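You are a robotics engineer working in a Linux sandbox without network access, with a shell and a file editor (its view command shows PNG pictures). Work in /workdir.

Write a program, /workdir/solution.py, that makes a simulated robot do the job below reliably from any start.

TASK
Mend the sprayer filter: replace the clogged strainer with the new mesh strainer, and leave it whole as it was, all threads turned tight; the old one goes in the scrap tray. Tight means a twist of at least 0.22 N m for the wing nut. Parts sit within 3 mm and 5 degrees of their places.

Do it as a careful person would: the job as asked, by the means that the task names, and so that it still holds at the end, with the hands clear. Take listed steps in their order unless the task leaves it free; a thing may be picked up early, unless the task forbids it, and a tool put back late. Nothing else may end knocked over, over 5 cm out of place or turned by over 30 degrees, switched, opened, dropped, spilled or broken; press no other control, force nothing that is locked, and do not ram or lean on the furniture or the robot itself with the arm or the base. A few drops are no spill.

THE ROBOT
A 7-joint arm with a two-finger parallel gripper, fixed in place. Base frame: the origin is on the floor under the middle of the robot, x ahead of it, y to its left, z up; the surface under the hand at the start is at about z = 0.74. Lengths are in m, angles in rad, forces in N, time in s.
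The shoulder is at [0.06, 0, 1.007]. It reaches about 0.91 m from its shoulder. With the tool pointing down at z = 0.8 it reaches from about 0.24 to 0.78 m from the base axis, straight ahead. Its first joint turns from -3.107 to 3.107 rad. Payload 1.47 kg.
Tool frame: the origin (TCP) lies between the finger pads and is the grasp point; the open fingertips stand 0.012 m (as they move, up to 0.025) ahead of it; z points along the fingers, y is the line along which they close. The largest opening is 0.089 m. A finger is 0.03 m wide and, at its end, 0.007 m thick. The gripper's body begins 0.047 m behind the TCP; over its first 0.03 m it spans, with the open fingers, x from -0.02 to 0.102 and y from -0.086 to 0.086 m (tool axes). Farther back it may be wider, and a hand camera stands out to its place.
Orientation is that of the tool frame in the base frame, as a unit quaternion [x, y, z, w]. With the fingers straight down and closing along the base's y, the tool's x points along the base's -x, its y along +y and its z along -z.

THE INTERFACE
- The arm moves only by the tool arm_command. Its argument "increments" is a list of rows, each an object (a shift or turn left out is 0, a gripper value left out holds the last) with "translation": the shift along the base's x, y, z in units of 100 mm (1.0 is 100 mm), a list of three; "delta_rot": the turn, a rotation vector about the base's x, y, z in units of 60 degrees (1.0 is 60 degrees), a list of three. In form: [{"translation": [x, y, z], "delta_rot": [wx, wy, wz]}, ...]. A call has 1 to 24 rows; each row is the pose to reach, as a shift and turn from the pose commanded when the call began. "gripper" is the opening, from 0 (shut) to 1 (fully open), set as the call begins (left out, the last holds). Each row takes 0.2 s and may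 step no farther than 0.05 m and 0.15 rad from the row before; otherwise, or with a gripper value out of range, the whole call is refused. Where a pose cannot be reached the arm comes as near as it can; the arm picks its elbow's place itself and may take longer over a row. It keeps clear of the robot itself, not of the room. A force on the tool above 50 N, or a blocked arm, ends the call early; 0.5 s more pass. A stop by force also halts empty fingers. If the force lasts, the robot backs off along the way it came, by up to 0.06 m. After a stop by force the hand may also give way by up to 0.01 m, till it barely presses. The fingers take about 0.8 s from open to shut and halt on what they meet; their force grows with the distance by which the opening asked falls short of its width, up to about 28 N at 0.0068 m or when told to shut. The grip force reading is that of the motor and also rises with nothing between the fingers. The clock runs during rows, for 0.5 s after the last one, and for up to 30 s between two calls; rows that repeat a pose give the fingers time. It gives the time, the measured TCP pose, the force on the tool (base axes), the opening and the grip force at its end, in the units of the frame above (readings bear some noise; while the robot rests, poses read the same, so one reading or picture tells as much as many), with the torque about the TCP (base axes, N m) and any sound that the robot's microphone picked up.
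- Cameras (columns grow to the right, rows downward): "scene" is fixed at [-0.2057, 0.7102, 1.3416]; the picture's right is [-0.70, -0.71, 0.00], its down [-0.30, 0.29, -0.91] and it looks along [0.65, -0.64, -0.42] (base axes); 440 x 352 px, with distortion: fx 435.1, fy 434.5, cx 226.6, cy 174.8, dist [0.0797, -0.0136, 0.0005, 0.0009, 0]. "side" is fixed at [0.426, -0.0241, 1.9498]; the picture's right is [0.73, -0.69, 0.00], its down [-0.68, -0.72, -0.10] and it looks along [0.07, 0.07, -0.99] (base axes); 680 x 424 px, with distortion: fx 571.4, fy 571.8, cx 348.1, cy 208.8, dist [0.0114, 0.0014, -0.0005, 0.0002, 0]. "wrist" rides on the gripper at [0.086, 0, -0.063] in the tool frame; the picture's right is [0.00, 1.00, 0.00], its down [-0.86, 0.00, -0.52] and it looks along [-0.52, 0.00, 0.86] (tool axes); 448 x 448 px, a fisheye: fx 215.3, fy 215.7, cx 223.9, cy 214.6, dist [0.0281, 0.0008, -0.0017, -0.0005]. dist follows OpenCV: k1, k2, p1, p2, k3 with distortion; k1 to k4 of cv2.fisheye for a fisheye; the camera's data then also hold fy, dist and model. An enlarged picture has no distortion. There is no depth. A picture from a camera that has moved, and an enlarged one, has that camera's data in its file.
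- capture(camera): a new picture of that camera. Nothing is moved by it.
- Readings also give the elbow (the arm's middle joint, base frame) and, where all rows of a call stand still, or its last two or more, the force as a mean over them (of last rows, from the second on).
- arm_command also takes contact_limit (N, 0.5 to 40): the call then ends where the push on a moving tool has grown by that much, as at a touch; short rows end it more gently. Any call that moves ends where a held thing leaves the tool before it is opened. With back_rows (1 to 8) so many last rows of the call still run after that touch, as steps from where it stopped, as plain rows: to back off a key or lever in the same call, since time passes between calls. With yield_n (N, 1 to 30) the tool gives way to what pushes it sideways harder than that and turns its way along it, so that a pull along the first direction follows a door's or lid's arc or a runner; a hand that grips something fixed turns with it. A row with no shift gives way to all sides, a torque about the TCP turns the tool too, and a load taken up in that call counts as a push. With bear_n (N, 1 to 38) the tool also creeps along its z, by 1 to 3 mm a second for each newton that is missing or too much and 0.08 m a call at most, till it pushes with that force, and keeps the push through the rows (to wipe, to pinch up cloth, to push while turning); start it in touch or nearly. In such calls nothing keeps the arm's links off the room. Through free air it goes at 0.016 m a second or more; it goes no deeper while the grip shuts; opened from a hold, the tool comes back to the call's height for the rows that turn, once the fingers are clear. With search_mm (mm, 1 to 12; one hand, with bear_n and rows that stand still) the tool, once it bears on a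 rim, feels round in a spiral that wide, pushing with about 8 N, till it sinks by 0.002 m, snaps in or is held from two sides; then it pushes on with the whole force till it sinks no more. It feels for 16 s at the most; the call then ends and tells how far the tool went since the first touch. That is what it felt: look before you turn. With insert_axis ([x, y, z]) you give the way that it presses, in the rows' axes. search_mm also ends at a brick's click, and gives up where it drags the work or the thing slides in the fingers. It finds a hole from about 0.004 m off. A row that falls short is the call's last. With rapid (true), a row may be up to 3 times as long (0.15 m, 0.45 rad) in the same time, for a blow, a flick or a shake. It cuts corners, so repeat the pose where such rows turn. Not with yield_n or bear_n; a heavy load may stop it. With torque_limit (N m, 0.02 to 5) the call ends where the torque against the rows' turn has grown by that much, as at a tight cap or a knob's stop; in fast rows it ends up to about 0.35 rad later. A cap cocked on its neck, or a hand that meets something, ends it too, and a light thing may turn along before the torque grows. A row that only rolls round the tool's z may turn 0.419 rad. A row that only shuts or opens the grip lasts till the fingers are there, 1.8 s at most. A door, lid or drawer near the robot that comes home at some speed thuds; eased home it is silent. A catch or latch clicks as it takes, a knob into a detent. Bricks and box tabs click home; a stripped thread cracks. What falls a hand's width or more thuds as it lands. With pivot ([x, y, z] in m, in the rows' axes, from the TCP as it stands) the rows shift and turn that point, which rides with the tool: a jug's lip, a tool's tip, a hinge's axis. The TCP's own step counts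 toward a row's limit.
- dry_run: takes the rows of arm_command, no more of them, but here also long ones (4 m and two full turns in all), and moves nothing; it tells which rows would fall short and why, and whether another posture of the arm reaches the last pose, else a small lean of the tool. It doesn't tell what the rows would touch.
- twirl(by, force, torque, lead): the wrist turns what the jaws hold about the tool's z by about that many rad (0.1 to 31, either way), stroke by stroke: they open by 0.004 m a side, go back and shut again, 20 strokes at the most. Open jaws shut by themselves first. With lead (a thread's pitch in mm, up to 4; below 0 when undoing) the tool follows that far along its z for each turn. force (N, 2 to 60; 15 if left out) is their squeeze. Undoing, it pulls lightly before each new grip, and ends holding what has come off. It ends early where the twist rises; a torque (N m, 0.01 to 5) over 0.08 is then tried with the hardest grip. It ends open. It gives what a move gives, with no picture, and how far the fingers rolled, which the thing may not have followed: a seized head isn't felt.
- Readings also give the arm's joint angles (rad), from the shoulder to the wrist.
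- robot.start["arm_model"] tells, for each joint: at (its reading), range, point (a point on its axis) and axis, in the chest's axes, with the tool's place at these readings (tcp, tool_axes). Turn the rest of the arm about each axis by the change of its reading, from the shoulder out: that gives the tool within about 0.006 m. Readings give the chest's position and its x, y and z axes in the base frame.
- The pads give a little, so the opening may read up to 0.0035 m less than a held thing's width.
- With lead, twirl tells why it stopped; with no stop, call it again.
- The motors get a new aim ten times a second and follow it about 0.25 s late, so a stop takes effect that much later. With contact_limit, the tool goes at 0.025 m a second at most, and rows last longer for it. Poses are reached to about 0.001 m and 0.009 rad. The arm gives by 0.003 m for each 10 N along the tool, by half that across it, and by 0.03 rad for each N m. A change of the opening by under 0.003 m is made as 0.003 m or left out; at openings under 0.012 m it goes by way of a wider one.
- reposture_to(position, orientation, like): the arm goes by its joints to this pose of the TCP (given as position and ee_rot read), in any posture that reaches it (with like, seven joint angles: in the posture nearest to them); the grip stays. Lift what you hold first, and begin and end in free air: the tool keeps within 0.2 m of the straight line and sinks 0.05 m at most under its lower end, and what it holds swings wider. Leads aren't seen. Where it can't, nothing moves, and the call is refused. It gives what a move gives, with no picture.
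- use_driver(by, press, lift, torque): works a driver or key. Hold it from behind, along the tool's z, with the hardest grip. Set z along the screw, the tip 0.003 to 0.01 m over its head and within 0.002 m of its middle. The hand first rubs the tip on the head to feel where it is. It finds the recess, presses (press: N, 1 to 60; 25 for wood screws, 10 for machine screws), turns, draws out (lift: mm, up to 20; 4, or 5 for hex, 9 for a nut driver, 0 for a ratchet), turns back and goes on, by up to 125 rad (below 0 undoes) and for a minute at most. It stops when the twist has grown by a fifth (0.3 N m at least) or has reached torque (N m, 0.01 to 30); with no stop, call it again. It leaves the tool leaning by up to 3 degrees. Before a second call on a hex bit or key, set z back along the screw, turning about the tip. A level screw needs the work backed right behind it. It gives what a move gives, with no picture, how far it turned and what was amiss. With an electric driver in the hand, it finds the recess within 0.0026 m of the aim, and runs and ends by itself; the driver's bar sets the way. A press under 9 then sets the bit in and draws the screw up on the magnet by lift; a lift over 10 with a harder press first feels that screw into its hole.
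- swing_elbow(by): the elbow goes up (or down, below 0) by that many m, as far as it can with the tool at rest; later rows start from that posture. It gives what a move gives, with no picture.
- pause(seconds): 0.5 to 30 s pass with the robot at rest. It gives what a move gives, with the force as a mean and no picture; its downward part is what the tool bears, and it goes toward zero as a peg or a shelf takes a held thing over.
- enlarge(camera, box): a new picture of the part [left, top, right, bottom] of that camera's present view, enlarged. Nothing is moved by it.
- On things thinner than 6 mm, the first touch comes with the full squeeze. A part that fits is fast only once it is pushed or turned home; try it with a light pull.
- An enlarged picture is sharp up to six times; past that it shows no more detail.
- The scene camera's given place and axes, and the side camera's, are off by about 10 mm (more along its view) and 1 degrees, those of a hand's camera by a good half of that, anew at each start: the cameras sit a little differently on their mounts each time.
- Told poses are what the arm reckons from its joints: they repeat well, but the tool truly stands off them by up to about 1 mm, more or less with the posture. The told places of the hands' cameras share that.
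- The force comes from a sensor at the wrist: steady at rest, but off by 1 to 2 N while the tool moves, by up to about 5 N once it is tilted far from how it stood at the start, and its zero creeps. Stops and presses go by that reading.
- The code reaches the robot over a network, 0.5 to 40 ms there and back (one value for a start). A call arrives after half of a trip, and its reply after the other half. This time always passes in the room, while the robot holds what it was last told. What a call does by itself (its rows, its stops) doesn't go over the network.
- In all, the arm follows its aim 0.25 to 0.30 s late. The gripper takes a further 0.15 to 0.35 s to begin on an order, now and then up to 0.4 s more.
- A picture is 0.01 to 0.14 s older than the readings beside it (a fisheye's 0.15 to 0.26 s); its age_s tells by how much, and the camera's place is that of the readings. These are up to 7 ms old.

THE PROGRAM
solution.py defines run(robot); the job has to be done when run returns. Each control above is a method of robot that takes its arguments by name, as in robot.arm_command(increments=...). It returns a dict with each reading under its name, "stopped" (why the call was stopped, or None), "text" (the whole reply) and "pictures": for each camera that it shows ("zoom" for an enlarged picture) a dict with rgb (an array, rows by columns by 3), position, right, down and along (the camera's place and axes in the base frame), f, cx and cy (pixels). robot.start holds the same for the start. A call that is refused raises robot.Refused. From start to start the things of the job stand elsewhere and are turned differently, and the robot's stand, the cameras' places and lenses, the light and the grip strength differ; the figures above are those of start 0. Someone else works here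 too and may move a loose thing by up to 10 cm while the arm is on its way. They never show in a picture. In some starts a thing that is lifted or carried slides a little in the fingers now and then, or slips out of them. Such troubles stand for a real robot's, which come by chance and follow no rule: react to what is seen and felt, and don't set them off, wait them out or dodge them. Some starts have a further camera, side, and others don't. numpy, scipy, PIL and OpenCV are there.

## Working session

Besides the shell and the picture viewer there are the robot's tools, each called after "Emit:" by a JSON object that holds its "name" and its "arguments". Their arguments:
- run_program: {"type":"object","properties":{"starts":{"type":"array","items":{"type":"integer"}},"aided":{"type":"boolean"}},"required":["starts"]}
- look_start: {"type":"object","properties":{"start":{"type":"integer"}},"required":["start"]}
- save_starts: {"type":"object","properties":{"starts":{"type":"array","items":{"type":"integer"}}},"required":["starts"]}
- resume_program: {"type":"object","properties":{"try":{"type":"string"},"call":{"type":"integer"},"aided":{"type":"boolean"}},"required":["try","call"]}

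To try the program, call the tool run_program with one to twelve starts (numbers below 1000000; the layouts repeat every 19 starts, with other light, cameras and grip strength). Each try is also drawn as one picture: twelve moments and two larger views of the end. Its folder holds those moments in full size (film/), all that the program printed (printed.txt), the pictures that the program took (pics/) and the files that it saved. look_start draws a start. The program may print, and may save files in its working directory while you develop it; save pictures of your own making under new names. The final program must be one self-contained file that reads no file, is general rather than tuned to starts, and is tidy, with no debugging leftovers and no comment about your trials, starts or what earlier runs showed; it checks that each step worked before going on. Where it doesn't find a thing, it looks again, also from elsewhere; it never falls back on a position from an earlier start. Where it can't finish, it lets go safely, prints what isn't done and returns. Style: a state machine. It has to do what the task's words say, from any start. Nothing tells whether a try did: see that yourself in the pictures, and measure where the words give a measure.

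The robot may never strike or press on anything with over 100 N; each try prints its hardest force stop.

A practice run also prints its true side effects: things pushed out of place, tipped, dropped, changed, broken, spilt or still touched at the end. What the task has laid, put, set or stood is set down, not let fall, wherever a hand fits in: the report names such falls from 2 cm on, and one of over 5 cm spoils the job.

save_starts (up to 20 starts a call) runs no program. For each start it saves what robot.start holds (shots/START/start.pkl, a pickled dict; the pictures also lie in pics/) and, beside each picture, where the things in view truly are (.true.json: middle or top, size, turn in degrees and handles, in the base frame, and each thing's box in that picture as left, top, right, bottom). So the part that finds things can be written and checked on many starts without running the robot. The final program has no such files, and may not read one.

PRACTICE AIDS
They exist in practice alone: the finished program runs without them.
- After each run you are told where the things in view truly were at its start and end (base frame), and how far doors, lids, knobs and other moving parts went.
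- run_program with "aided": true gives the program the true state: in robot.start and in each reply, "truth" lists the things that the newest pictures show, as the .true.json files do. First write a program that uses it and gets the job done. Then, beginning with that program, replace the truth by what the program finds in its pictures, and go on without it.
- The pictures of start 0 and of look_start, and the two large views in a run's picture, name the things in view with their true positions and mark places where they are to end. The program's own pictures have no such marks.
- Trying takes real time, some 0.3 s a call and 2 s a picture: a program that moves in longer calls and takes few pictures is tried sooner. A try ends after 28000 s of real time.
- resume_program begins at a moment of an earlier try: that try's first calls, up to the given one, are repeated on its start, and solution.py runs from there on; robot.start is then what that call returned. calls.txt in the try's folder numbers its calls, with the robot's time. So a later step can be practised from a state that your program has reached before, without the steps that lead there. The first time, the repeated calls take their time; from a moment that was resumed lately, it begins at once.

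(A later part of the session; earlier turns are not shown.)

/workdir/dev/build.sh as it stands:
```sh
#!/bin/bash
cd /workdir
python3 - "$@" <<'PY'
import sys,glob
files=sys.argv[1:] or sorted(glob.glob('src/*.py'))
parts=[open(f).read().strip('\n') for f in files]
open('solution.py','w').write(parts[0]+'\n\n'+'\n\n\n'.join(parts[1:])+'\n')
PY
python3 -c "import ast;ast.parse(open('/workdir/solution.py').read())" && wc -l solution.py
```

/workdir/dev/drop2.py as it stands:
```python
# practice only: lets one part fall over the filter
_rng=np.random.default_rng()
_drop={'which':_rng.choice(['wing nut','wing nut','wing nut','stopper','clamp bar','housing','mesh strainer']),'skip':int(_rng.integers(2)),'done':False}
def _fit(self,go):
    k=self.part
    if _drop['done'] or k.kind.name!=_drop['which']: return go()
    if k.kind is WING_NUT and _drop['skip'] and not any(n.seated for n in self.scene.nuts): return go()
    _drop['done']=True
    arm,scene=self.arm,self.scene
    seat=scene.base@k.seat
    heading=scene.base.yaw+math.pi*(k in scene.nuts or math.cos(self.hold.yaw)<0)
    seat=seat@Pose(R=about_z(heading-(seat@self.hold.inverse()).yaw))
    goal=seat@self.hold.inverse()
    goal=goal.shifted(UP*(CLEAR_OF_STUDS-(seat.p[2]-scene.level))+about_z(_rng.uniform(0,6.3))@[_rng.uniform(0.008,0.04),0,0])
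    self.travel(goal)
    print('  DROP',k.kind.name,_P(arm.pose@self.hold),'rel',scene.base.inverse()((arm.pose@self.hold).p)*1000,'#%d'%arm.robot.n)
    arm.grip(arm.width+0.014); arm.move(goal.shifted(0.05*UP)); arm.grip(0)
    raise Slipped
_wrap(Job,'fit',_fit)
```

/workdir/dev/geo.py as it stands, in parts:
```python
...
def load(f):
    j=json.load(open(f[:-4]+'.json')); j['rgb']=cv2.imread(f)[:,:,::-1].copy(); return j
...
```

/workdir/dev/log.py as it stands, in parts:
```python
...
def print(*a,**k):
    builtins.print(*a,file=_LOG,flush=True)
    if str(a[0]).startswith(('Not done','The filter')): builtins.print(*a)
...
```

Emit:
{"name": "run_program", "arguments": {"starts": [0,1,2,3,4,6,7,8,9,10,11,15], "aided": true}}

```text
start 0: the program crashed; ended at 0 s after 0 calls; force stops 0; side effects: none; picture: runs/036_start0/film.png
truly, at the start (base frame, m): mesh strainer middle [0.397, -0.067, 0.778], turned -146.0 degrees; filter housing middle [0.52, 0.07, 0.84], turned -90.0 degrees; clamp bar middle [0.52, 0.07, 0.9], turned -90.0 degrees; wing nut middle [0.52, 0.118, 0.919], turned -90.0 degrees; wing nut middle [0.52, 0.022, 0.919], turned -90.0 degrees; scrap tray top [0.455, 0.379, 0.744], turned -85.0 degrees
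truly, at the end (base frame, m): mesh strainer middle [0.397, -0.067, 0.778], turned -146.0 degrees; filter housing middle [0.52, 0.07, 0.84], turned -90.0 degrees; clamp bar middle [0.52, 0.07, 0.9], turned -90.0 degrees; wing nut middle [0.52, 0.118, 0.919], turned -90.0 degrees; wing nut middle [0.52, 0.022, 0.919], turned -90.0 degrees; scrap tray top [0.455, 0.379, 0.744], turned -85.0 degrees
Traceback (most recent call last):
  File "solution.py", line 2122, in run
    _SPY[0]=_Spy(robot); Job(_SPY[0]).run()
                         ~~~~~~~~~~~~~~~~^^
  File "solution.py", line 1469, in run
    state = getattr(self, state.name.lower())()
  File "solution.py", line 2068, in new
    def new(self,*a,**k): return show(self,lambda:old(self,*a,**k),*a,**k)
                                 ~~~~^^^^^^^^^^^^^^^^^^^^^^^^^^^^^^^^^^^^^
  File "solution.py", line 2073, in show
    return go()
  File "solution.py", line 2068, in <lambda>
    def new(self,*a,**k): return show(self,lambda:old(self,*a,**k),*a,**k)
                                                  ~~~^^^^^^^^^^^^^
  File "solution.py", line 1496, in survey
    fit = search(FILTER, [view], TABLE, around(under, 1.5))
  File "solution.py", line 687, in search
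    fits = [refine(kind, pose, views, covers=covers) for pose in guesses(kind, view, centre, level)]
            ~~~~~~^^^^^^^^^^^^^^^^^^^^^^^^^^^^^^^^^^
  File "solution.py", line 2079, in refine
    _last.append(_refine(*a,**k)); return _last[-1]
                 ~~~~~~~^^^^^^^^
  File "solution.py", line 669, in refine
    fit = fit_shape(kind.shape, pose, views, freedom, reaches, covers=covers, pivot=kind.middle)
  File "solution.py", line 2051, in fit_shape
    f=_fit(shape,pose,views,freedom,*a,**k)
TypeError: _fit() got an unexpected keyword argument 'covers'

start 1: the program crashed; ended at 0 s after 0 calls; force stops 0; side effects: none; picture: runs/036_start1/film.png
truly, at the start (base frame, m): mesh strainer middle [0.547, 0.327, 0.778], turned 123.0 degrees; filter housing middle [0.46, 0.488, 0.84], turned -45.0 degrees; clamp bar middle [0.46, 0.488, 0.9], turned -45.0 degrees; wing nut middle [0.426, 0.522, 0.919], turned -45.0 degrees; wing nut middle [0.493, 0.454, 0.919], turned -45.0 degrees; scrap tray top [0.208, 0.623, 0.744], turned -80.0 degrees
truly, at the end (base frame, m): mesh strainer middle [0.547, 0.327, 0.778], turned 123.0 degrees; filter housing middle [0.46, 0.488, 0.84], turned -45.0 degrees; clamp bar middle [0.46, 0.488, 0.9], turned -45.0 degrees; wing nut middle [0.426, 0.522, 0.919], turned -45.0 degrees; wing nut middle [0.493, 0.454, 0.919], turned -45.0 degrees; scrap tray top [0.208, 0.623, 0.744], turned -80.0 degrees
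Traceback (most recent call last):
  File "solution.py", line 2122, in run
    _SPY[0]=_Spy(robot); Job(_SPY[0]).run()
                         ~~~~~~~~~~~~~~~~^^
  File "solution.py", line 1469, in run
    state = getattr(self, state.name.lower())()
  File "solution.py", line 2068, in new
    def new(self,*a,**k): return show(self,lambda:old(self,*a,**k),*a,**k)
                                 ~~~~^^^^^^^^^^^^^^^^^^^^^^^^^^^^^^^^^^^^^
  File "solution.py", line 2073, in show
    return go()
  File "solution.py", line 2068, in <lambda>
    def new(self,*a,**k): return show(self,lambda:old(self,*a,**k),*a,**k)
                                                  ~~~^^^^^^^^^^^^^
  File "solution.py", line 1496, in survey
    fit = search(FILTER, [view], TABLE, around(under, 1.5))
  File "solution.py", line 687, in search
    fits = [refine(kind, pose, views, covers=covers) for pose in guesses(kind, view, centre, level)]
            ~~~~~~^^^^^^^^^^^^^^^^^^^^^^^^^^^^^^^^^^
  File "solution.py", line 2079, in refine
    _last.append(_refine(*a,**k)); return _last[-1]
                 ~~~~~~~^^^^^^^^
  File "solution.py", line 669, in refine
    fit = fit_shape(kind.shape, pose, views, freedom, reaches, covers=covers, pivot=kind.middle)
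  File "solution.py", line 2051, in fit_shape
    f=_fit(shape,pose,views,freedom,*a,**k)
TypeError: _fit() got an unexpected keyword argument 'covers'

start 2: the program crashed; ended at 0 s after 0 calls; force stops 0; side effects: none; picture: runs/036_start2/film.png
truly, at the start (base frame, m): mesh strainer middle [0.458, -0.134, 0.778], turned 65.0 degrees; filter housing middle [0.52, 0.02, 0.84], turned -90.0 degrees; clamp bar middle [0.52, 0.02, 0.9], turned -90.0 degrees; wing nut middle [0.52, 0.068, 0.919], turned -90.0 degrees; wing nut middle [0.52, -0.028, 0.919], turned -90.0 degrees; scrap tray top [0.465, 0.253, 0.744], turned -56.0 degrees
truly, at the end (base frame, m): mesh strainer middle [0.458, -0.134, 0.778], turned 65.0 degrees; filter housing middle [0.52, 0.02, 0.84], turned -90.0 degrees; clamp bar middle [0.52, 0.02, 0.9], turned -90.0 degrees; wing nut middle [0.52, 0.068, 0.919], turned -90.0 degrees; wing nut middle [0.52, -0.028, 0.919], turned -90.0 degrees; scrap tray top [0.465, 0.253, 0.744], turned -56.0 degrees
Traceback (most recent call last):
  File "solution.py", line 2122, in run
    _SPY[0]=_Spy(robot); Job(_SPY[0]).run()
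                         ~~~~~~~~~~~~~~~~^^
  File "solution.py", line 1469, in run
    state = getattr(self, state.name.lower())()
  File "solution.py", line 2068, in new
    def new(self,*a,**k): return show(self,lambda:old(self,*a,**k),*a,**k)
                                 ~~~~^^^^^^^^^^^^^^^^^^^^^^^^^^^^^^^^^^^^^
  File "solution.py", line 2073, in show
    return go()
  File "solution.py", line 2068, in <lambda>
    def new(self,*a,**k): return show(self,lambda:old(self,*a,**k),*a,**k)
                                                  ~~~^^^^^^^^^^^^^
  File "solution.py", line 1496, in survey
    fit = search(FILTER, [view], TABLE, around(under, 1.5))
  File "solution.py", line 687, in search
    fits = [refine(kind, pose, views, covers=covers) for pose in guesses(kind, view, centre, level)]
            ~~~~~~^^^^^^^^^^^^^^^^^^^^^^^^^^^^^^^^^^
  File "solution.py", line 2079, in refine
    _last.append(_refine(*a,**k)); return _last[-1]
                 ~~~~~~~^^^^^^^^
  File "solution.py", line 669, in refine
    fit = fit_shape(kind.shape, pose, views, freedom, reaches, covers=covers, pivot=kind.middle)
  File "solution.py", line 2051, in fit_shape
    f=_fit(shape,pose,views,freedom,*a,**k)
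TypeError: _fit() got an unexpected keyword argument 'covers'

start 3: the program crashed; ended at 0 s after 0 calls; force stops 0; side effects: none; picture: runs/036_start3/film.png
truly, at the start (base frame, m): mesh strainer middle [0.531, -0.033, 0.778], turned 118.0 degrees; filter housing middle [0.52, 0.12, 0.84], turned -90.0 degrees; clamp bar middle [0.52, 0.12, 0.9], turned -90.0 degrees; wing nut middle [0.52, 0.168, 0.919], turned -90.0 degrees; wing nut middle [0.52, 0.072, 0.919], turned -90.0 degrees; scrap tray top [0.554, 0.404, 0.744], turned -50.0 degrees; scrap tray middle [0.554, 0.404, 0.76], turned -50.0 degrees
truly, at the end (base frame, m): mesh strainer middle [0.531, -0.033, 0.778], turned 118.0 degrees; filter housing middle [0.52, 0.12, 0.84], turned -90.0 degrees; clamp bar middle [0.52, 0.12, 0.9], turned -90.0 degrees; wing nut middle [0.52, 0.168, 0.919], turned -90.0 degrees; wing nut middle [0.52, 0.072, 0.919], turned -90.0 degrees; scrap tray top [0.554, 0.404, 0.744], turned -50.0 degrees; scrap tray middle [0.554, 0.404, 0.76], turned -50.0 degrees
Traceback (most recent call last):
  File "solution.py", line 2122, in run
    _SPY[0]=_Spy(robot); Job(_SPY[0]).run()
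                         ~~~~~~~~~~~~~~~~^^
  File "solution.py", line 1469, in run
    state = getattr(self, state.name.lower())()
  File "solution.py", line 2068, in new
    def new(self,*a,**k): return show(self,lambda:old(self,*a,**k),*a,**k)
                                 ~~~~^^^^^^^^^^^^^^^^^^^^^^^^^^^^^^^^^^^^^
  File "solution.py", line 2073, in show
    return go()
  File "solution.py", line 2068, in <lambda>
    def new(self,*a,**k): return show(self,lambda:old(self,*a,**k),*a,**k)
                                                  ~~~^^^^^^^^^^^^^
  File "solution.py", line 1496, in survey
    fit = search(FILTER, [view], TABLE, around(under, 1.5))
  File "solution.py", line 687, in search
    fits = [refine(kind, pose, views, covers=covers) for pose in guesses(kind, view, centre, level)]
            ~~~~~~^^^^^^^^^^^^^^^^^^^^^^^^^^^^^^^^^^
  File "solution.py", line 2079, in refine
    _last.append(_refine(*a,**k)); return _last[-1]
                 ~~~~~~~^^^^^^^^
  File "solution.py", line 669, in refine
    fit = fit_shape(kind.shape, pose, views, freedom, reaches, covers=covers, pivot=kind.middle)
  File "solution.py", line 2051, in fit_shape
    f=_fit(shape,pose,views,freedom,*a,**k)
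TypeError: _fit() got an unexpected keyword argument 'covers'

start 4: the program crashed; ended at 0 s after 0 calls; force stops 0; side effects: none; picture: runs/036_start4/film.png
truly, at the start (base frame, m): mesh strainer middle [0.443, -0.03, 0.754], turned 2.0 degrees; filter housing middle [0.47, 0.12, 0.84], turned -90.0 degrees; clamp bar middle [0.47, 0.12, 0.9], turned -90.0 degrees; wing nut middle [0.47, 0.168, 0.919], turned -90.0 degrees; wing nut middle [0.47, 0.072, 0.919], turned -90.0 degrees; scrap tray top [0.508, 0.409, 0.744], turned -73.0 degrees
truly, at the end (base frame, m): mesh strainer middle [0.443, -0.03, 0.754], turned 2.0 degrees; filter housing middle [0.47, 0.12, 0.84], turned -90.0 degrees; clamp bar middle [0.47, 0.12, 0.9], turned -90.0 degrees; wing nut middle [0.47, 0.168, 0.919], turned -90.0 degrees; wing nut middle [0.47, 0.072, 0.919], turned -90.0 degrees; scrap tray top [0.508, 0.409, 0.744], turned -73.0 degrees
Traceback (most recent call last):
  File "solution.py", line 2122, in run
    _SPY[0]=_Spy(robot); Job(_SPY[0]).run()
                         ~~~~~~~~~~~~~~~~^^
  File "solution.py", line 1469, in run
    state = getattr(self, state.name.lower())()
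  File "solution.py", line 2068, in new
    def new(self,*a,**k): return show(self,lambda:old(self,*a,**k),*a,**k)
                                 ~~~~^^^^^^^^^^^^^^^^^^^^^^^^^^^^^^^^^^^^^
  File "solution.py", line 2073, in show
    return go()
  File "solution.py", line 2068, in <lambda>
    def new(self,*a,**k): return show(self,lambda:old(self,*a,**k),*a,**k)
                                                  ~~~^^^^^^^^^^^^^
  File "solution.py", line 1496, in survey
    fit = search(FILTER, [view], TABLE, around(under, 1.5))
  File "solution.py", line 687, in search
    fits = [refine(kind, pose, views, covers=covers) for pose in guesses(kind, view, centre, level)]
            ~~~~~~^^^^^^^^^^^^^^^^^^^^^^^^^^^^^^^^^^
  File "solution.py", line 2079, in refine
    _last.append(_refine(*a,**k)); return _last[-1]
                 ~~~~~~~^^^^^^^^
  File "solution.py", line 669, in refine
    fit = fit_shape(kind.shape, pose, views, freedom, reaches, covers=covers, pivot=kind.middle)
  File "solution.py", line 2051, in fit_shape
    f=_fit(shape,pose,views,freedom,*a,**k)
TypeError: _fit() got an unexpected keyword argument 'covers'

start 6: the program crashed; ended at 0 s after 0 calls; force stops 0; side effects: none; picture: runs/036_start6/film.png
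truly, at the start (base frame, m): mesh strainer middle [0.285, 0.45, 0.778], turned 75.0 degrees; filter housing middle [0.389, 0.488, 0.84], turned -45.0 degrees; clamp bar middle [0.389, 0.488, 0.9], turned -45.0 degrees; wing nut middle [0.355, 0.522, 0.919], turned -45.0 degrees; wing nut middle [0.423, 0.454, 0.919], turned -45.0 degrees; scrap tray top [0.152, 0.698, 0.744], turned -65.0 degrees
truly, at the end (base frame, m): mesh strainer middle [0.285, 0.45, 0.778], turned 75.0 degrees; filter housing middle [0.389, 0.488, 0.84], turned -45.0 degrees; clamp bar middle [0.389, 0.488, 0.9], turned -45.0 degrees; wing nut middle [0.355, 0.522, 0.919], turned -45.0 degrees; wing nut middle [0.423, 0.454, 0.919], turned -45.0 degrees; scrap tray top [0.152, 0.698, 0.744], turned -65.0 degrees
Traceback (most recent call last):
  File "solution.py", line 2122, in run
    _SPY[0]=_Spy(robot); Job(_SPY[0]).run()
                         ~~~~~~~~~~~~~~~~^^
  File "solution.py", line 1469, in run
    state = getattr(self, state.name.lower())()
  File "solution.py", line 2068, in new
    def new(self,*a,**k): return show(self,lambda:old(self,*a,**k),*a,**k)
                                 ~~~~^^^^^^^^^^^^^^^^^^^^^^^^^^^^^^^^^^^^^
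  File "solution.py", line 2073, in show
    return go()
  File "solution.py", line 2068, in <lambda>
    def new(self,*a,**k): return show(self,lambda:old(self,*a,**k),*a,**k)
                                                  ~~~^^^^^^^^^^^^^
  File "solution.py", line 1496, in survey
    fit = search(FILTER, [view], TABLE, around(under, 1.5))
  File "solution.py", line 687, in search
    fits = [refine(kind, pose, views, covers=covers) for pose in guesses(kind, view, centre, level)]
            ~~~~~~^^^^^^^^^^^^^^^^^^^^^^^^^^^^^^^^^^
  File "solution.py", line 2079, in refine
    _last.append(_refine(*a,**k)); return _last[-1]
                 ~~~~~~~^^^^^^^^
  File "solution.py", line 669, in refine
    fit = fit_shape(kind.shape, pose, views, freedom, reaches, covers=covers, pivot=kind.middle)
  File "solution.py", line 2051, in fit_shape
    f=_fit(shape,pose,views,freedom,*a,**k)
TypeError: _fit() got an unexpected keyword argument 'covers'

start 7: the program crashed; ended at 0 s after 0 calls; force stops 0; side effects: none; picture: runs/036_start7/film.png
truly, at the start (base frame, m): mesh strainer middle [0.587, -0.263, 0.778], turned 5.0 degrees; filter housing middle [0.52, 0.07, 0.84], turned -90.0 degrees; clamp bar middle [0.52, 0.07, 0.9], turned -90.0 degrees; wing nut middle [0.52, 0.118, 0.919], turned -90.0 degrees; wing nut middle [0.52, 0.022, 0.919], turned -90.0 degrees; scrap tray top [0.589, 0.343, 0.744], turned -85.0 degrees; peg block middle [0.51, -0.2, 0.758], turned -82.0 degrees
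truly, at the end (base frame, m): mesh strainer middle [0.587, -0.263, 0.778], turned 5.0 degrees; filter housing middle [0.52, 0.07, 0.84], turned -90.0 degrees; clamp bar middle [0.52, 0.07, 0.9], turned -90.0 degrees; wing nut middle [0.52, 0.118, 0.919], turned -90.0 degrees; wing nut middle [0.52, 0.022, 0.919], turned -90.0 degrees; scrap tray top [0.589, 0.343, 0.744], turned -85.0 degrees; peg block middle [0.51, -0.2, 0.758], turned -82.0 degrees
Traceback (most recent call last):
  File "solution.py", line 2122, in run
    _SPY[0]=_Spy(robot); Job(_SPY[0]).run()
                         ~~~~~~~~~~~~~~~~^^
  File "solution.py", line 1469, in run
    state = getattr(self, state.name.lower())()
  File "solution.py", line 2068, in new
    def new(self,*a,**k): return show(self,lambda:old(self,*a,**k),*a,**k)
                                 ~~~~^^^^^^^^^^^^^^^^^^^^^^^^^^^^^^^^^^^^^
  File "solution.py", line 2073, in show
    return go()
  File "solution.py", line 2068, in <lambda>
    def new(self,*a,**k): return show(self,lambda:old(self,*a,**k),*a,**k)
                                                  ~~~^^^^^^^^^^^^^
  File "solution.py", line 1496, in survey
    fit = search(FILTER, [view], TABLE, around(under, 1.5))
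  File "solution.py", line 687, in search
    fits = [refine(kind, pose, views, covers=covers) for pose in guesses(kind, view, centre, level)]
            ~~~~~~^^^^^^^^^^^^^^^^^^^^^^^^^^^^^^^^^^
  File "solution.py", line 2079, in refine
    _last.append(_refine(*a,**k)); return _last[-1]
                 ~~~~~~~^^^^^^^^
  File "solution.py", line 669, in refine
    fit = fit_shape(kind.shape, pose, views, freedom, reaches, covers=covers, pivot=kind.middle)
  File "solution.py", line 2051, in fit_shape
    f=_fit(shape,pose,views,freedom,*a,**k)
TypeError: _fit() got an unexpected keyword argument 'covers'

start 8: the program crashed; ended at 0 s after 0 calls; force stops 0; side effects: none; picture: runs/036_start8/film.png
truly, at the start (base frame, m): mesh strainer middle [0.459, -0.068, 0.778], turned 145.0 degrees; filter housing middle [0.52, 0.07, 0.84], turned -90.0 degrees; clamp bar middle [0.52, 0.07, 0.9], turned -90.0 degrees; wing nut middle [0.52, 0.118, 0.919], turned -90.0 degrees; wing nut middle [0.52, 0.022, 0.919], turned -90.0 degrees; scrap tray top [0.628, 0.371, 0.744], turned -107.0 degrees
truly, at the end (base frame, m): mesh strainer middle [0.459, -0.068, 0.778], turned 145.0 degrees; filter housing middle [0.52, 0.07, 0.84], turned -90.0 degrees; clamp bar middle [0.52, 0.07, 0.9], turned -90.0 degrees; wing nut middle [0.52, 0.118, 0.919], turned -90.0 degrees; wing nut middle [0.52, 0.022, 0.919], turned -90.0 degrees; scrap tray top [0.628, 0.371, 0.744], turned -107.0 degrees
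Traceback (most recent call last):
  File "solution.py", line 2122, in run
    _SPY[0]=_Spy(robot); Job(_SPY[0]).run()
                         ~~~~~~~~~~~~~~~~^^
  File "solution.py", line 1469, in run
    state = getattr(self, state.name.lower())()
  File "solution.py", line 2068, in new
    def new(self,*a,**k): return show(self,lambda:old(self,*a,**k),*a,**k)
                                 ~~~~^^^^^^^^^^^^^^^^^^^^^^^^^^^^^^^^^^^^^
  File "solution.py", line 2073, in show
    return go()
  File "solution.py", line 2068, in <lambda>
    def new(self,*a,**k): return show(self,lambda:old(self,*a,**k),*a,**k)
                                                  ~~~^^^^^^^^^^^^^
  File "solution.py", line 1496, in survey
    fit = search(FILTER, [view], TABLE, around(under, 1.5))
  File "solution.py", line 687, in search
    fits = [refine(kind, pose, views, covers=covers) for pose in guesses(kind, view, centre, level)]
            ~~~~~~^^^^^^^^^^^^^^^^^^^^^^^^^^^^^^^^^^
  File "solution.py", line 2079, in refine
    _last.append(_refine(*a,**k)); return _last[-1]
                 ~~~~~~~^^^^^^^^
  File "solution.py", line 669, in refine
    fit = fit_shape(kind.shape, pose, views, freedom, reaches, covers=covers, pivot=kind.middle)
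  File "solution.py", line 2051, in fit_shape
    f=_fit(shape,pose,views,freedom,*a,**k)
TypeError: _fit() got an unexpected keyword argument 'covers'

start 9: the program crashed; ended at 0 s after 0 calls; force stops 0; side effects: none; picture: runs/036_start9/film.png
truly, at the start (base frame, m): mesh strainer middle [0.653, 0.039, 0.778], turned -179.0 degrees; filter housing middle [0.57, 0.07, 0.84], turned -90.0 degrees; clamp bar middle [0.57, 0.07, 0.9], turned -90.0 degrees; wing nut middle [0.57, 0.118, 0.919], turned -90.0 degrees; wing nut middle [0.57, 0.022, 0.919], turned -90.0 degrees; scrap tray top [0.483, 0.307, 0.744], turned -67.0 degrees; scrap tray middle [0.483, 0.307, 0.76], turned -67.0 degrees
truly, at the end (base frame, m): mesh strainer middle [0.653, 0.039, 0.778], turned -179.0 degrees; filter housing middle [0.57, 0.07, 0.84], turned -90.0 degrees; clamp bar middle [0.57, 0.07, 0.9], turned -90.0 degrees; wing nut middle [0.57, 0.118, 0.919], turned -90.0 degrees; wing nut middle [0.57, 0.022, 0.919], turned -90.0 degrees; scrap tray top [0.483, 0.307, 0.744], turned -67.0 degrees; scrap tray middle [0.483, 0.307, 0.76], turned -67.0 degrees
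Traceback (most recent call last):
  File "solution.py", line 2122, in run
    _SPY[0]=_Spy(robot); Job(_SPY[0]).run()
                         ~~~~~~~~~~~~~~~~^^
  File "solution.py", line 1469, in run
    state = getattr(self, state.name.lower())()
  File "solution.py", line 2068, in new
    def new(self,*a,**k): return show(self,lambda:old(self,*a,**k),*a,**k)
                                 ~~~~^^^^^^^^^^^^^^^^^^^^^^^^^^^^^^^^^^^^^
  File "solution.py", line 2073, in show
    return go()
  File "solution.py", line 2068, in <lambda>
    def new(self,*a,**k): return show(self,lambda:old(self,*a,**k),*a,**k)
                                                  ~~~^^^^^^^^^^^^^
  File "solution.py", line 1496, in survey
    fit = search(FILTER, [view], TABLE, around(under, 1.5))
  File "solution.py", line 687, in search
    fits = [refine(kind, pose, views, covers=covers) for pose in guesses(kind, view, centre, level)]
            ~~~~~~^^^^^^^^^^^^^^^^^^^^^^^^^^^^^^^^^^
  File "solution.py", line 2079, in refine
    _last.append(_refine(*a,**k)); return _last[-1]
                 ~~~~~~~^^^^^^^^
  File "solution.py", line 669, in refine
    fit = fit_shape(kind.shape, pose, views, freedom, reaches, covers=covers, pivot=kind.middle)
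  File "solution.py", line 2051, in fit_shape
    f=_fit(shape,pose,views,freedom,*a,**k)
TypeError: _fit() got an unexpected keyword argument 'covers'

start 10: the program crashed; ended at 0 s after 0 calls; force stops 0; side effects: none; picture: runs/036_start10/film.png
truly, at the start (base frame, m): mesh strainer middle [0.589, 0.367, 0.778], turned 90.0 degrees; filter housing middle [0.46, 0.488, 0.84], turned -45.0 degrees; clamp bar middle [0.46, 0.488, 0.9], turned -45.0 degrees; wing nut middle [0.426, 0.522, 0.919], turned -45.0 degrees; wing nut middle [0.493, 0.454, 0.919], turned -45.0 degrees; scrap tray top [0.261, 0.6, 0.744], turned -67.0 degrees
truly, at the end (base frame, m): mesh strainer middle [0.589, 0.367, 0.778], turned 90.0 degrees; filter housing middle [0.46, 0.488, 0.84], turned -45.0 degrees; clamp bar middle [0.46, 0.488, 0.9], turned -45.0 degrees; wing nut middle [0.426, 0.522, 0.919], turned -45.0 degrees; wing nut middle [0.493, 0.454, 0.919], turned -45.0 degrees; scrap tray top [0.261, 0.6, 0.744], turned -67.0 degrees
Traceback (most recent call last):
  File "solution.py", line 2122, in run
    _SPY[0]=_Spy(robot); Job(_SPY[0]).run()
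                         ~~~~~~~~~~~~~~~~^^
  File "solution.py", line 1469, in run
    state = getattr(self, state.name.lower())()
  File "solution.py", line 2068, in new
    def new(self,*a,**k): return show(self,lambda:old(self,*a,**k),*a,**k)
                                 ~~~~^^^^^^^^^^^^^^^^^^^^^^^^^^^^^^^^^^^^^
  File "solution.py", line 2073, in show
    return go()
  File "solution.py", line 2068, in <lambda>
    def new(self,*a,**k): return show(self,lambda:old(self,*a,**k),*a,**k)
                                                  ~~~^^^^^^^^^^^^^
  File "solution.py", line 1496, in survey
    fit = search(FILTER, [view], TABLE, around(under, 1.5))
  File "solution.py", line 687, in search
    fits = [refine(kind, pose, views, covers=covers) for pose in guesses(kind, view, centre, level)]
            ~~~~~~^^^^^^^^^^^^^^^^^^^^^^^^^^^^^^^^^^
  File "solution.py", line 2079, in refine
    _last.append(_refine(*a,**k)); return _last[-1]
                 ~~~~~~~^^^^^^^^
  File "solution.py", line 669, in refine
    fit = fit_shape(kind.shape, pose, views, freedom, reaches, covers=covers, pivot=kind.middle)
  File "solution.py", line 2051, in fit_shape
    f=_fit(shape,pose,views,freedom,*a,**k)
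TypeError: _fit() got an unexpected keyword argument 'covers'

start 11: the program crashed; ended at 0 s after 0 calls; force stops 0; side effects: none; picture: runs/036_start11/film.png
truly, at the start (base frame, m): mesh strainer middle [0.481, 0.007, 0.778], turned 179.0 degrees; filter housing middle [0.47, 0.17, 0.84], turned -90.0 degrees; clamp bar middle [0.47, 0.17, 0.9], turned -90.0 degrees; wing nut middle [0.47, 0.218, 0.919], turned -90.0 degrees; wing nut middle [0.47, 0.122, 0.919], turned -90.0 degrees; scrap tray top [0.433, 0.5, 0.744], turned -114.0 degrees
truly, at the end (base frame, m): mesh strainer middle [0.481, 0.007, 0.778], turned 179.0 degrees; filter housing middle [0.47, 0.17, 0.84], turned -90.0 degrees; clamp bar middle [0.47, 0.17, 0.9], turned -90.0 degrees; wing nut middle [0.47, 0.218, 0.919], turned -90.0 degrees; wing nut middle [0.47, 0.122, 0.919], turned -90.0 degrees; scrap tray top [0.433, 0.5, 0.744], turned -114.0 degrees
Traceback (most recent call last):
  File "solution.py", line 2122, in run
    _SPY[0]=_Spy(robot); Job(_SPY[0]).run()
                         ~~~~~~~~~~~~~~~~^^
  File "solution.py", line 1469, in run
    state = getattr(self, state.name.lower())()
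  File "solution.py", line 2068, in new
    def new(self,*a,**k): return show(self,lambda:old(self,*a,**k),*a,**k)
                                 ~~~~^^^^^^^^^^^^^^^^^^^^^^^^^^^^^^^^^^^^^
  File "solution.py", line 2073, in show
    return go()
  File "solution.py", line 2068, in <lambda>
    def new(self,*a,**k): return show(self,lambda:old(self,*a,**k),*a,**k)
                                                  ~~~^^^^^^^^^^^^^
  File "solution.py", line 1496, in survey
    fit = search(FILTER, [view], TABLE, around(under, 1.5))
  File "solution.py", line 687, in search
    fits = [refine(kind, pose, views, covers=covers) for pose in guesses(kind, view, centre, level)]
            ~~~~~~^^^^^^^^^^^^^^^^^^^^^^^^^^^^^^^^^^
  File "solution.py", line 2079, in refine
    _last.append(_refine(*a,**k)); return _last[-1]
                 ~~~~~~~^^^^^^^^
  File "solution.py", line 669, in refine
    fit = fit_shape(kind.shape, pose, views, freedom, reaches, covers=covers, pivot=kind.middle)
  File "solution.py", line 2051, in fit_shape
    f=_fit(shape,pose,views,freedom,*a,**k)
TypeError: _fit() got an unexpected keyword argument 'covers'

start 15: the program crashed; ended at 0 s after 0 calls; force stops 0; side effects: none; picture: runs/036_start15/film.png
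truly, at the start (base frame, m): mesh strainer middle [0.441, -0.128, 0.778], turned 132.0 degrees; filter housing middle [0.52, 0.12, 0.84], turned -90.0 degrees; clamp bar middle [0.52, 0.12, 0.9], turned -90.0 degrees; wing nut middle [0.52, 0.168, 0.919], turned -90.0 degrees; wing nut middle [0.52, 0.072, 0.919], turned -90.0 degrees; scrap tray top [0.521, 0.44, 0.744], turned -91.0 degrees
truly, at the end (base frame, m): mesh strainer middle [0.441, -0.128, 0.778], turned 132.0 degrees; filter housing middle [0.52, 0.12, 0.84], turned -90.0 degrees; clamp bar middle [0.52, 0.12, 0.9], turned -90.0 degrees; wing nut middle [0.52, 0.168, 0.919], turned -90.0 degrees; wing nut middle [0.52, 0.072, 0.919], turned -90.0 degrees; scrap tray top [0.521, 0.44, 0.744], turned -91.0 degrees
Traceback (most recent call last):
  File "solution.py", line 2122, in run
    _SPY[0]=_Spy(robot); Job(_SPY[0]).run()
                         ~~~~~~~~~~~~~~~~^^
  File "solution.py", line 1469, in run
    state = getattr(self, state.name.lower())()
  File "solution.py", line 2068, in new
    def new(self,*a,**k): return show(self,lambda:old(self,*a,**k),*a,**k)
                                 ~~~~^^^^^^^^^^^^^^^^^^^^^^^^^^^^^^^^^^^^^
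  File "solution.py", line 2073, in show
    return go()
  File "solution.py", line 2068, in <lambda>
    def new(self,*a,**k): return show(self,lambda:old(self,*a,**k),*a,**k)
                                                  ~~~^^^^^^^^^^^^^
  File "solution.py", line 1496, in survey
    fit = search(FILTER, [view], TABLE, around(under, 1.5))
  File "solution.py", line 687, in search
    fits = [refine(kind, pose, views, covers=covers) for pose in guesses(kind, view, centre, level)]
            ~~~~~~^^^^^^^^^^^^^^^^^^^^^^^^^^^^^^^^^^
  File "solution.py", line 2079, in refine
    _last.append(_refine(*a,**k)); return _last[-1]
                 ~~~~~~~^^^^^^^^
  File "solution.py", line 669, in refine
    fit = fit_shape(kind.shape, pose, views, freedom, reaches, covers=covers, pivot=kind.middle)
  File "solution.py", line 2051, in fit_shape
    f=_fit(shape,pose,views,freedom,*a,**k)
TypeError: _fit() got an unexpected keyword argument 'covers'
```

```bash
cd /workdir && sed -i 's/def _fit(self,go)/def _drop_fit(self,go)/; s/_wrap(Job,.fit.,_fit)/_wrap(Job,"fit",_drop_fit)/' dev/drop2.py && cat > dev/smoke.py <<'EOF'
import pickle,glob,runpy,os,tempfile
s=pickle.load(open(sorted(glob.glob('/workdir/shots/*/start.pkl'))[0],'rb'))
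class End(Exception): pass
class R:
    start=s
    class Refused(Exception): pass
    def __getattr__(self,n):
        def f(**k): raise End(n)
        return f
os.chdir(tempfile.mkdtemp())
try: runpy.run_path('/workdir/solution.py')['run'](R())
except End as e: print('smoke ok, first call',e)
EOF
dev/build.sh src/*.py dev/log.py dev/drop2.py && python3 dev/smoke.py; python3 -m pyflakes solution.py 2>&1 | head
```

```text
2143 solution.py
smoke ok, first call reposture_to
python3.13: No module named pyflakes
```

Emit:
{"name": "run_program", "arguments": {"starts": [0,1,2,3,4,6,7,8,9,10,11,15], "aided": true}}

```text
start 0: the program ran to its end; ended at 649 s after 384 calls; force stops 0; side effects: sf bar on the floor; picture: runs/037_start0/film.png
truly, at the start (base frame, m): mesh strainer middle [0.397, -0.067, 0.778], turned -146.0 degrees; filter housing middle [0.52, 0.07, 0.84], turned -90.0 degrees; clamp bar middle [0.52, 0.07, 0.9], turned -90.0 degrees; wing nut middle [0.52, 0.118, 0.919], turned -90.0 degrees; wing nut middle [0.52, 0.022, 0.919], turned -90.0 degrees; scrap tray top [0.455, 0.379, 0.744], turned -85.0 degrees
truly, at the end (base frame, m): mesh strainer middle [0.52, 0.07, 0.832], turned 124.0 degrees; filter housing middle [0.52, 0.07, 0.84], turned -90.0 degrees; clamp bar middle [0.117, -0.136, 0.013], turned -168.0 degrees; wing nut middle [0.526, 0.238, 0.753], turned -90.0 degrees; wing nut middle [0.651, 0.147, 0.753], turned -151.0 degrees; clogged strainer middle [0.455, 0.377, 0.782], turned -159.0 degrees; scrap tray top [0.455, 0.379, 0.744], turned -85.0 degrees
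Not done, because the hand cannot get at the clamp bar: the clamp bar is not in its place; the wing nut is not in its place; the wing nut is not in its place; the wing nuts are not tightened.

start 1: the program ran to its end; ended at 1094 s after 676 calls; force stops 0; side effects: none; picture: runs/037_start1/film.png
truly, at the start (base frame, m): mesh strainer middle [0.547, 0.327, 0.778], turned 123.0 degrees; filter housing middle [0.46, 0.488, 0.84], turned -45.0 degrees; clamp bar middle [0.46, 0.488, 0.9], turned -45.0 degrees; wing nut middle [0.426, 0.522, 0.919], turned -45.0 degrees; wing nut middle [0.493, 0.454, 0.919], turned -45.0 degrees; scrap tray top [0.208, 0.623, 0.744], turned -80.0 degrees
truly, at the end (base frame, m): 
The filter is mended.

start 2: the program ran to its end; ended at 1075 s after 636 calls; force stops 0; side effects: none; picture: runs/037_start2/film.png
truly, at the start (base frame, m): mesh strainer middle [0.458, -0.134, 0.778], turned 65.0 degrees; filter housing middle [0.52, 0.02, 0.84], turned -90.0 degrees; clamp bar middle [0.52, 0.02, 0.9], turned -90.0 degrees; wing nut middle [0.52, 0.068, 0.919], turned -90.0 degrees; wing nut middle [0.52, -0.028, 0.919], turned -90.0 degrees; scrap tray top [0.465, 0.253, 0.744], turned -56.0 degrees
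truly, at the end (base frame, m): mesh strainer middle [0.52, 0.02, 0.832], turned -49.0 degrees; filter housing middle [0.52, 0.02, 0.84], turned -90.0 degrees; clamp bar middle [0.52, 0.019, 0.9], turned -90.0 degrees; wing nut middle [0.52, 0.068, 0.919], turned -89.0 degrees; wing nut middle [0.52, -0.028, 0.919], turned 85.0 degrees; clogged strainer middle [0.465, 0.252, 0.782], turned -150.0 degrees; scrap tray top [0.465, 0.253, 0.744], turned -56.0 degrees; scrap tray middle [0.465, 0.253, 0.76], turned -56.0 degrees
The filter is mended.

start 3: the program ran to its end; ended at 704 s after 339 calls; force stops 0; side effects: sf bowl on the floor; sf rest was pushed out of place; picture: runs/037_start3/film.png
truly, at the start (base frame, m): mesh strainer middle [0.531, -0.033, 0.778], turned 118.0 degrees; filter housing middle [0.52, 0.12, 0.84], turned -90.0 degrees; clamp bar middle [0.52, 0.12, 0.9], turned -90.0 degrees; wing nut middle [0.52, 0.168, 0.919], turned -90.0 degrees; wing nut middle [0.52, 0.072, 0.919], turned -90.0 degrees; scrap tray top [0.554, 0.404, 0.744], turned -50.0 degrees; scrap tray middle [0.554, 0.404, 0.76], turned -50.0 degrees
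truly, at the end (base frame, m): mesh strainer middle [0.531, -0.033, 0.778], turned 118.0 degrees; strainer stopper middle [0.52, 0.12, 0.875], turned -90.0 degrees; filter housing middle [-0.334, -0.392, 0.026], turned 107.0 degrees; clamp bar middle [0.4, 0.27, 0.746], turned -90.0 degrees; wing nut middle [0.652, 0.197, 0.753], turned -152.0 degrees; wing nut middle [0.382, 0.144, 0.753], turned -120.0 degrees; clogged strainer middle [0.52, 0.12, 0.832], turned -90.0 degrees; scrap tray top [0.554, 0.404, 0.744], turned -50.0 degrees; peg block middle [0.601, -0.213, 0.758], turned -94.0 degrees; leaflet middle [0.757, -0.171, 0.873], turned -75.0 degrees
Not done, because the housing is nowhere to be seen: the clogged strainer is not in the tray; the mesh strainer is not in its place; the housing is not in its place; the clamp bar is not in its place; the wing nut is not in its place; the wing nut is not in its place; the wing nuts are not tightened.

start 4: the program ran to its end; ended at 1441 s after 878 calls; force stops 0; side effects: none; picture: runs/037_start4/film.png
truly, at the start (base frame, m): mesh strainer middle [0.443, -0.03, 0.754], turned 2.0 degrees; filter housing middle [0.47, 0.12, 0.84], turned -90.0 degrees; clamp bar middle [0.47, 0.12, 0.9], turned -90.0 degrees; wing nut middle [0.47, 0.168, 0.919], turned -90.0 degrees; wing nut middle [0.47, 0.072, 0.919], turned -90.0 degrees; scrap tray top [0.508, 0.409, 0.744], turned -73.0 degrees
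truly, at the end (base frame, m): mesh strainer middle [0.47, 0.119, 0.832], turned 14.0 degrees; filter housing middle [0.47, 0.12, 0.84], turned -95.0 degrees; clamp bar middle [0.47, 0.121, 0.9], turned -91.0 degrees; wing nut middle [0.47, 0.168, 0.919], turned -88.0 degrees; wing nut middle [0.47, 0.072, 0.919], turned -98.0 degrees; clogged strainer middle [0.507, 0.409, 0.782], turned -154.0 degrees; scrap tray top [0.508, 0.409, 0.744], turned -73.0 degrees; scrap tray middle [0.508, 0.409, 0.76], turned -73.0 degrees
The filter is mended.

start 6: the program ran to its end; ended at 1125 s after 679 calls; force stops 0; side effects: none; picture: runs/037_start6/film.png
truly, at the start (base frame, m): mesh strainer middle [0.285, 0.45, 0.778], turned 75.0 degrees; filter housing middle [0.389, 0.488, 0.84], turned -45.0 degrees; clamp bar middle [0.389, 0.488, 0.9], turned -45.0 degrees; wing nut middle [0.355, 0.522, 0.919], turned -45.0 degrees; wing nut middle [0.423, 0.454, 0.919], turned -45.0 degrees; scrap tray top [0.152, 0.698, 0.744], turned -65.0 degrees
truly, at the end (base frame, m): mesh strainer middle [0.389, 0.488, 0.832], turned 30.0 degrees; filter housing middle [0.388, 0.489, 0.84], turned -45.0 degrees; clamp bar middle [0.389, 0.488, 0.9], turned -45.0 degrees; wing nut middle [0.355, 0.522, 0.919], turned -49.0 degrees; wing nut middle [0.423, 0.454, 0.919], turned -48.0 degrees; clogged strainer middle [0.153, 0.698, 0.782], turned -81.0 degrees; scrap tray top [0.152, 0.698, 0.744], turned -65.0 degrees; scrap tray middle [0.152, 0.698, 0.76], turned -65.0 degrees
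The filter is mended.

start 7: the program ran to its end; ended at 1021 s after 626 calls; force stops 0; side effects: none; picture: runs/037_start7/film.png
truly, at the start (base frame, m): mesh strainer middle [0.587, -0.263, 0.778], turned 5.0 degrees; filter housing middle [0.52, 0.07, 0.84], turned -90.0 degrees; clamp bar middle [0.52, 0.07, 0.9], turned -90.0 degrees; wing nut middle [0.52, 0.118, 0.919], turned -90.0 degrees; wing nut middle [0.52, 0.022, 0.919], turned -90.0 degrees; scrap tray top [0.589, 0.343, 0.744], turned -85.0 degrees; peg block middle [0.51, -0.2, 0.758], turned -82.0 degrees
truly, at the end (base frame, m): mesh strainer middle [0.52, 0.069, 0.832], turned -85.0 degrees; filter housing middle [0.52, 0.07, 0.84], turned -90.0 degrees; clamp bar middle [0.52, 0.069, 0.9], turned -90.0 degrees; wing nut middle [0.52, 0.118, 0.919], turned -91.0 degrees; wing nut middle [0.52, 0.022, 0.919], turned -97.0 degrees; clogged strainer middle [0.588, 0.343, 0.782], turned -150.0 degrees; scrap tray top [0.589, 0.343, 0.744], turned -85.0 degrees; scrap tray middle [0.589, 0.343, 0.76], turned -85.0 degrees
The filter is mended.

start 8: the program ran to its end; ended at 752 s after 389 calls; force stops 0; side effects: none; picture: runs/037_start8/film.png
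truly, at the start (base frame, m): mesh strainer middle [0.459, -0.068, 0.778], turned 145.0 degrees; filter housing middle [0.52, 0.07, 0.84], turned -90.0 degrees; clamp bar middle [0.52, 0.07, 0.9], turned -90.0 degrees; wing nut middle [0.52, 0.118, 0.919], turned -90.0 degrees; wing nut middle [0.52, 0.022, 0.919], turned -90.0 degrees; scrap tray top [0.628, 0.371, 0.744], turned -107.0 degrees
truly, at the end (base frame, m): mesh strainer middle [0.52, 0.07, 0.832], turned 55.0 degrees; filter housing middle [0.381, 0.076, 0.794], turned -120.0 degrees; clamp bar middle [0.669, 0.166, 0.746], turned -120.0 degrees; wing nut middle [0.489, 0.24, 0.753], turned -90.0 degrees; wing nut middle [0.652, 0.041, 0.753], turned 179.0 degrees; clogged strainer middle [0.627, 0.372, 0.782], turned -150.0 degrees; scrap tray top [0.628, 0.371, 0.744], turned -107.0 degrees; leaflet middle [0.747, -0.277, 0.873], turned -95.0 degrees; peg block middle [0.51, -0.2, 0.758], turned -82.0 degrees
Not done, because the hand cannot get at the stopper: the stopper is not in its place; the housing is not in its place; the clamp bar is not in its place; the wing nut is not in its place; the wing nut is not in its place; the wing nuts are not tightened.

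start 9: the program ran to its end; ended at 1157 s after 703 calls; force stops 0; side effects: none; picture: runs/037_start9/film.png
truly, at the start (base frame, m): mesh strainer middle [0.653, 0.039, 0.778], turned -179.0 degrees; filter housing middle [0.57, 0.07, 0.84], turned -90.0 degrees; clamp bar middle [0.57, 0.07, 0.9], turned -90.0 degrees; wing nut middle [0.57, 0.118, 0.919], turned -90.0 degrees; wing nut middle [0.57, 0.022, 0.919], turned -90.0 degrees; scrap tray top [0.483, 0.307, 0.744], turned -67.0 degrees; scrap tray middle [0.483, 0.307, 0.76], turned -67.0 degrees
truly, at the end (base frame, m): mesh strainer middle [0.569, 0.07, 0.832], turned 91.0 degrees; filter housing middle [0.57, 0.07, 0.84], turned -90.0 degrees; clamp bar middle [0.57, 0.069, 0.9], turned -90.0 degrees; wing nut middle [0.57, 0.118, 0.919], turned -90.0 degrees; wing nut middle [0.57, 0.022, 0.919], turned 82.0 degrees; clogged strainer middle [0.484, 0.306, 0.782], turned -151.0 degrees; scrap tray top [0.483, 0.307, 0.744], turned -67.0 degrees; scrap tray middle [0.483, 0.307, 0.76], turned -67.0 degrees
The filter is mended.

start 10: the program ran to its end; ended at 964 s after 544 calls; force stops 0; side effects: none; picture: runs/037_start10/film.png
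truly, at the start (base frame, m): mesh strainer middle [0.589, 0.367, 0.778], turned 90.0 degrees; filter housing middle [0.46, 0.488, 0.84], turned -45.0 degrees; clamp bar middle [0.46, 0.488, 0.9], turned -45.0 degrees; wing nut middle [0.426, 0.522, 0.919], turned -45.0 degrees; wing nut middle [0.493, 0.454, 0.919], turned -45.0 degrees; scrap tray top [0.261, 0.6, 0.744], turned -67.0 degrees
truly, at the end (base frame, m): mesh strainer middle [0.459, 0.487, 0.832], turned 45.0 degrees; filter housing middle [0.46, 0.488, 0.84], turned -45.0 degrees; clamp bar middle [0.459, 0.488, 0.9], turned -45.0 degrees; wing nut middle [0.705, 0.707, 0.749], turned 134.0 degrees; wing nut middle [0.493, 0.454, 0.919], turned 134.0 degrees; clogged strainer middle [0.26, 0.599, 0.782], turned -119.0 degrees; scrap tray top [0.261, 0.6, 0.744], turned -67.0 degrees
Not done, because the wing nut is nowhere to be seen: the wing nut is not in its place; the wing nuts are not tightened.

start 11: the program ran to its end; ended at 1066 s after 650 calls; force stops 0; side effects: none; picture: runs/037_start11/film.png
truly, at the start (base frame, m): mesh strainer middle [0.481, 0.007, 0.778], turned 179.0 degrees; filter housing middle [0.47, 0.17, 0.84], turned -90.0 degrees; clamp bar middle [0.47, 0.17, 0.9], turned -90.0 degrees; wing nut middle [0.47, 0.218, 0.919], turned -90.0 degrees; wing nut middle [0.47, 0.122, 0.919], turned -90.0 degrees; scrap tray top [0.433, 0.5, 0.744], turned -114.0 degrees
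truly, at the end (base frame, m): mesh strainer middle [0.47, 0.17, 0.832], turned 88.0 degrees; filter housing middle [0.47, 0.171, 0.84], turned -93.0 degrees; clamp bar middle [0.47, 0.17, 0.9], turned -90.0 degrees; wing nut middle [0.47, 0.218, 0.919], turned -126.0 degrees; wing nut middle [0.47, 0.122, 0.919], turned 73.0 degrees; clogged strainer middle [0.433, 0.5, 0.782], turned -120.0 degrees; scrap tray top [0.433, 0.5, 0.744], turned -114.0 degrees; scrap tray middle [0.433, 0.5, 0.76], turned -114.0 degrees
The filter is mended.

start 15: the program ran to its end; ended at 1149 s after 706 calls; force stops 0; side effects: none; picture: runs/037_start15/film.png
truly, at the start (base frame, m): mesh strainer middle [0.441, -0.128, 0.778], turned 132.0 degrees; filter housing middle [0.52, 0.12, 0.84], turned -90.0 degrees; clamp bar middle [0.52, 0.12, 0.9], turned -90.0 degrees; wing nut middle [0.52, 0.168, 0.919], turned -90.0 degrees; wing nut middle [0.52, 0.072, 0.919], turned -90.0 degrees; scrap tray top [0.521, 0.44, 0.744], turned -91.0 degrees
truly, at the end (base frame, m): mesh strainer middle [0.52, 0.12, 0.832], turned 42.0 degrees; filter housing middle [0.52, 0.12, 0.84], turned -95.0 degrees; clamp bar middle [0.52, 0.12, 0.9], turned -90.0 degrees; wing nut middle [0.52, 0.168, 0.919], turned 77.0 degrees; wing nut middle [0.52, 0.072, 0.919], turned -97.0 degrees; clogged strainer middle [0.521, 0.438, 0.782], turned -152.0 degrees; scrap tray top [0.521, 0.44, 0.744], turned -91.0 degrees; scrap tray middle [0.521, 0.44, 0.76], turned -91.0 degrees
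The filter is mended.
```

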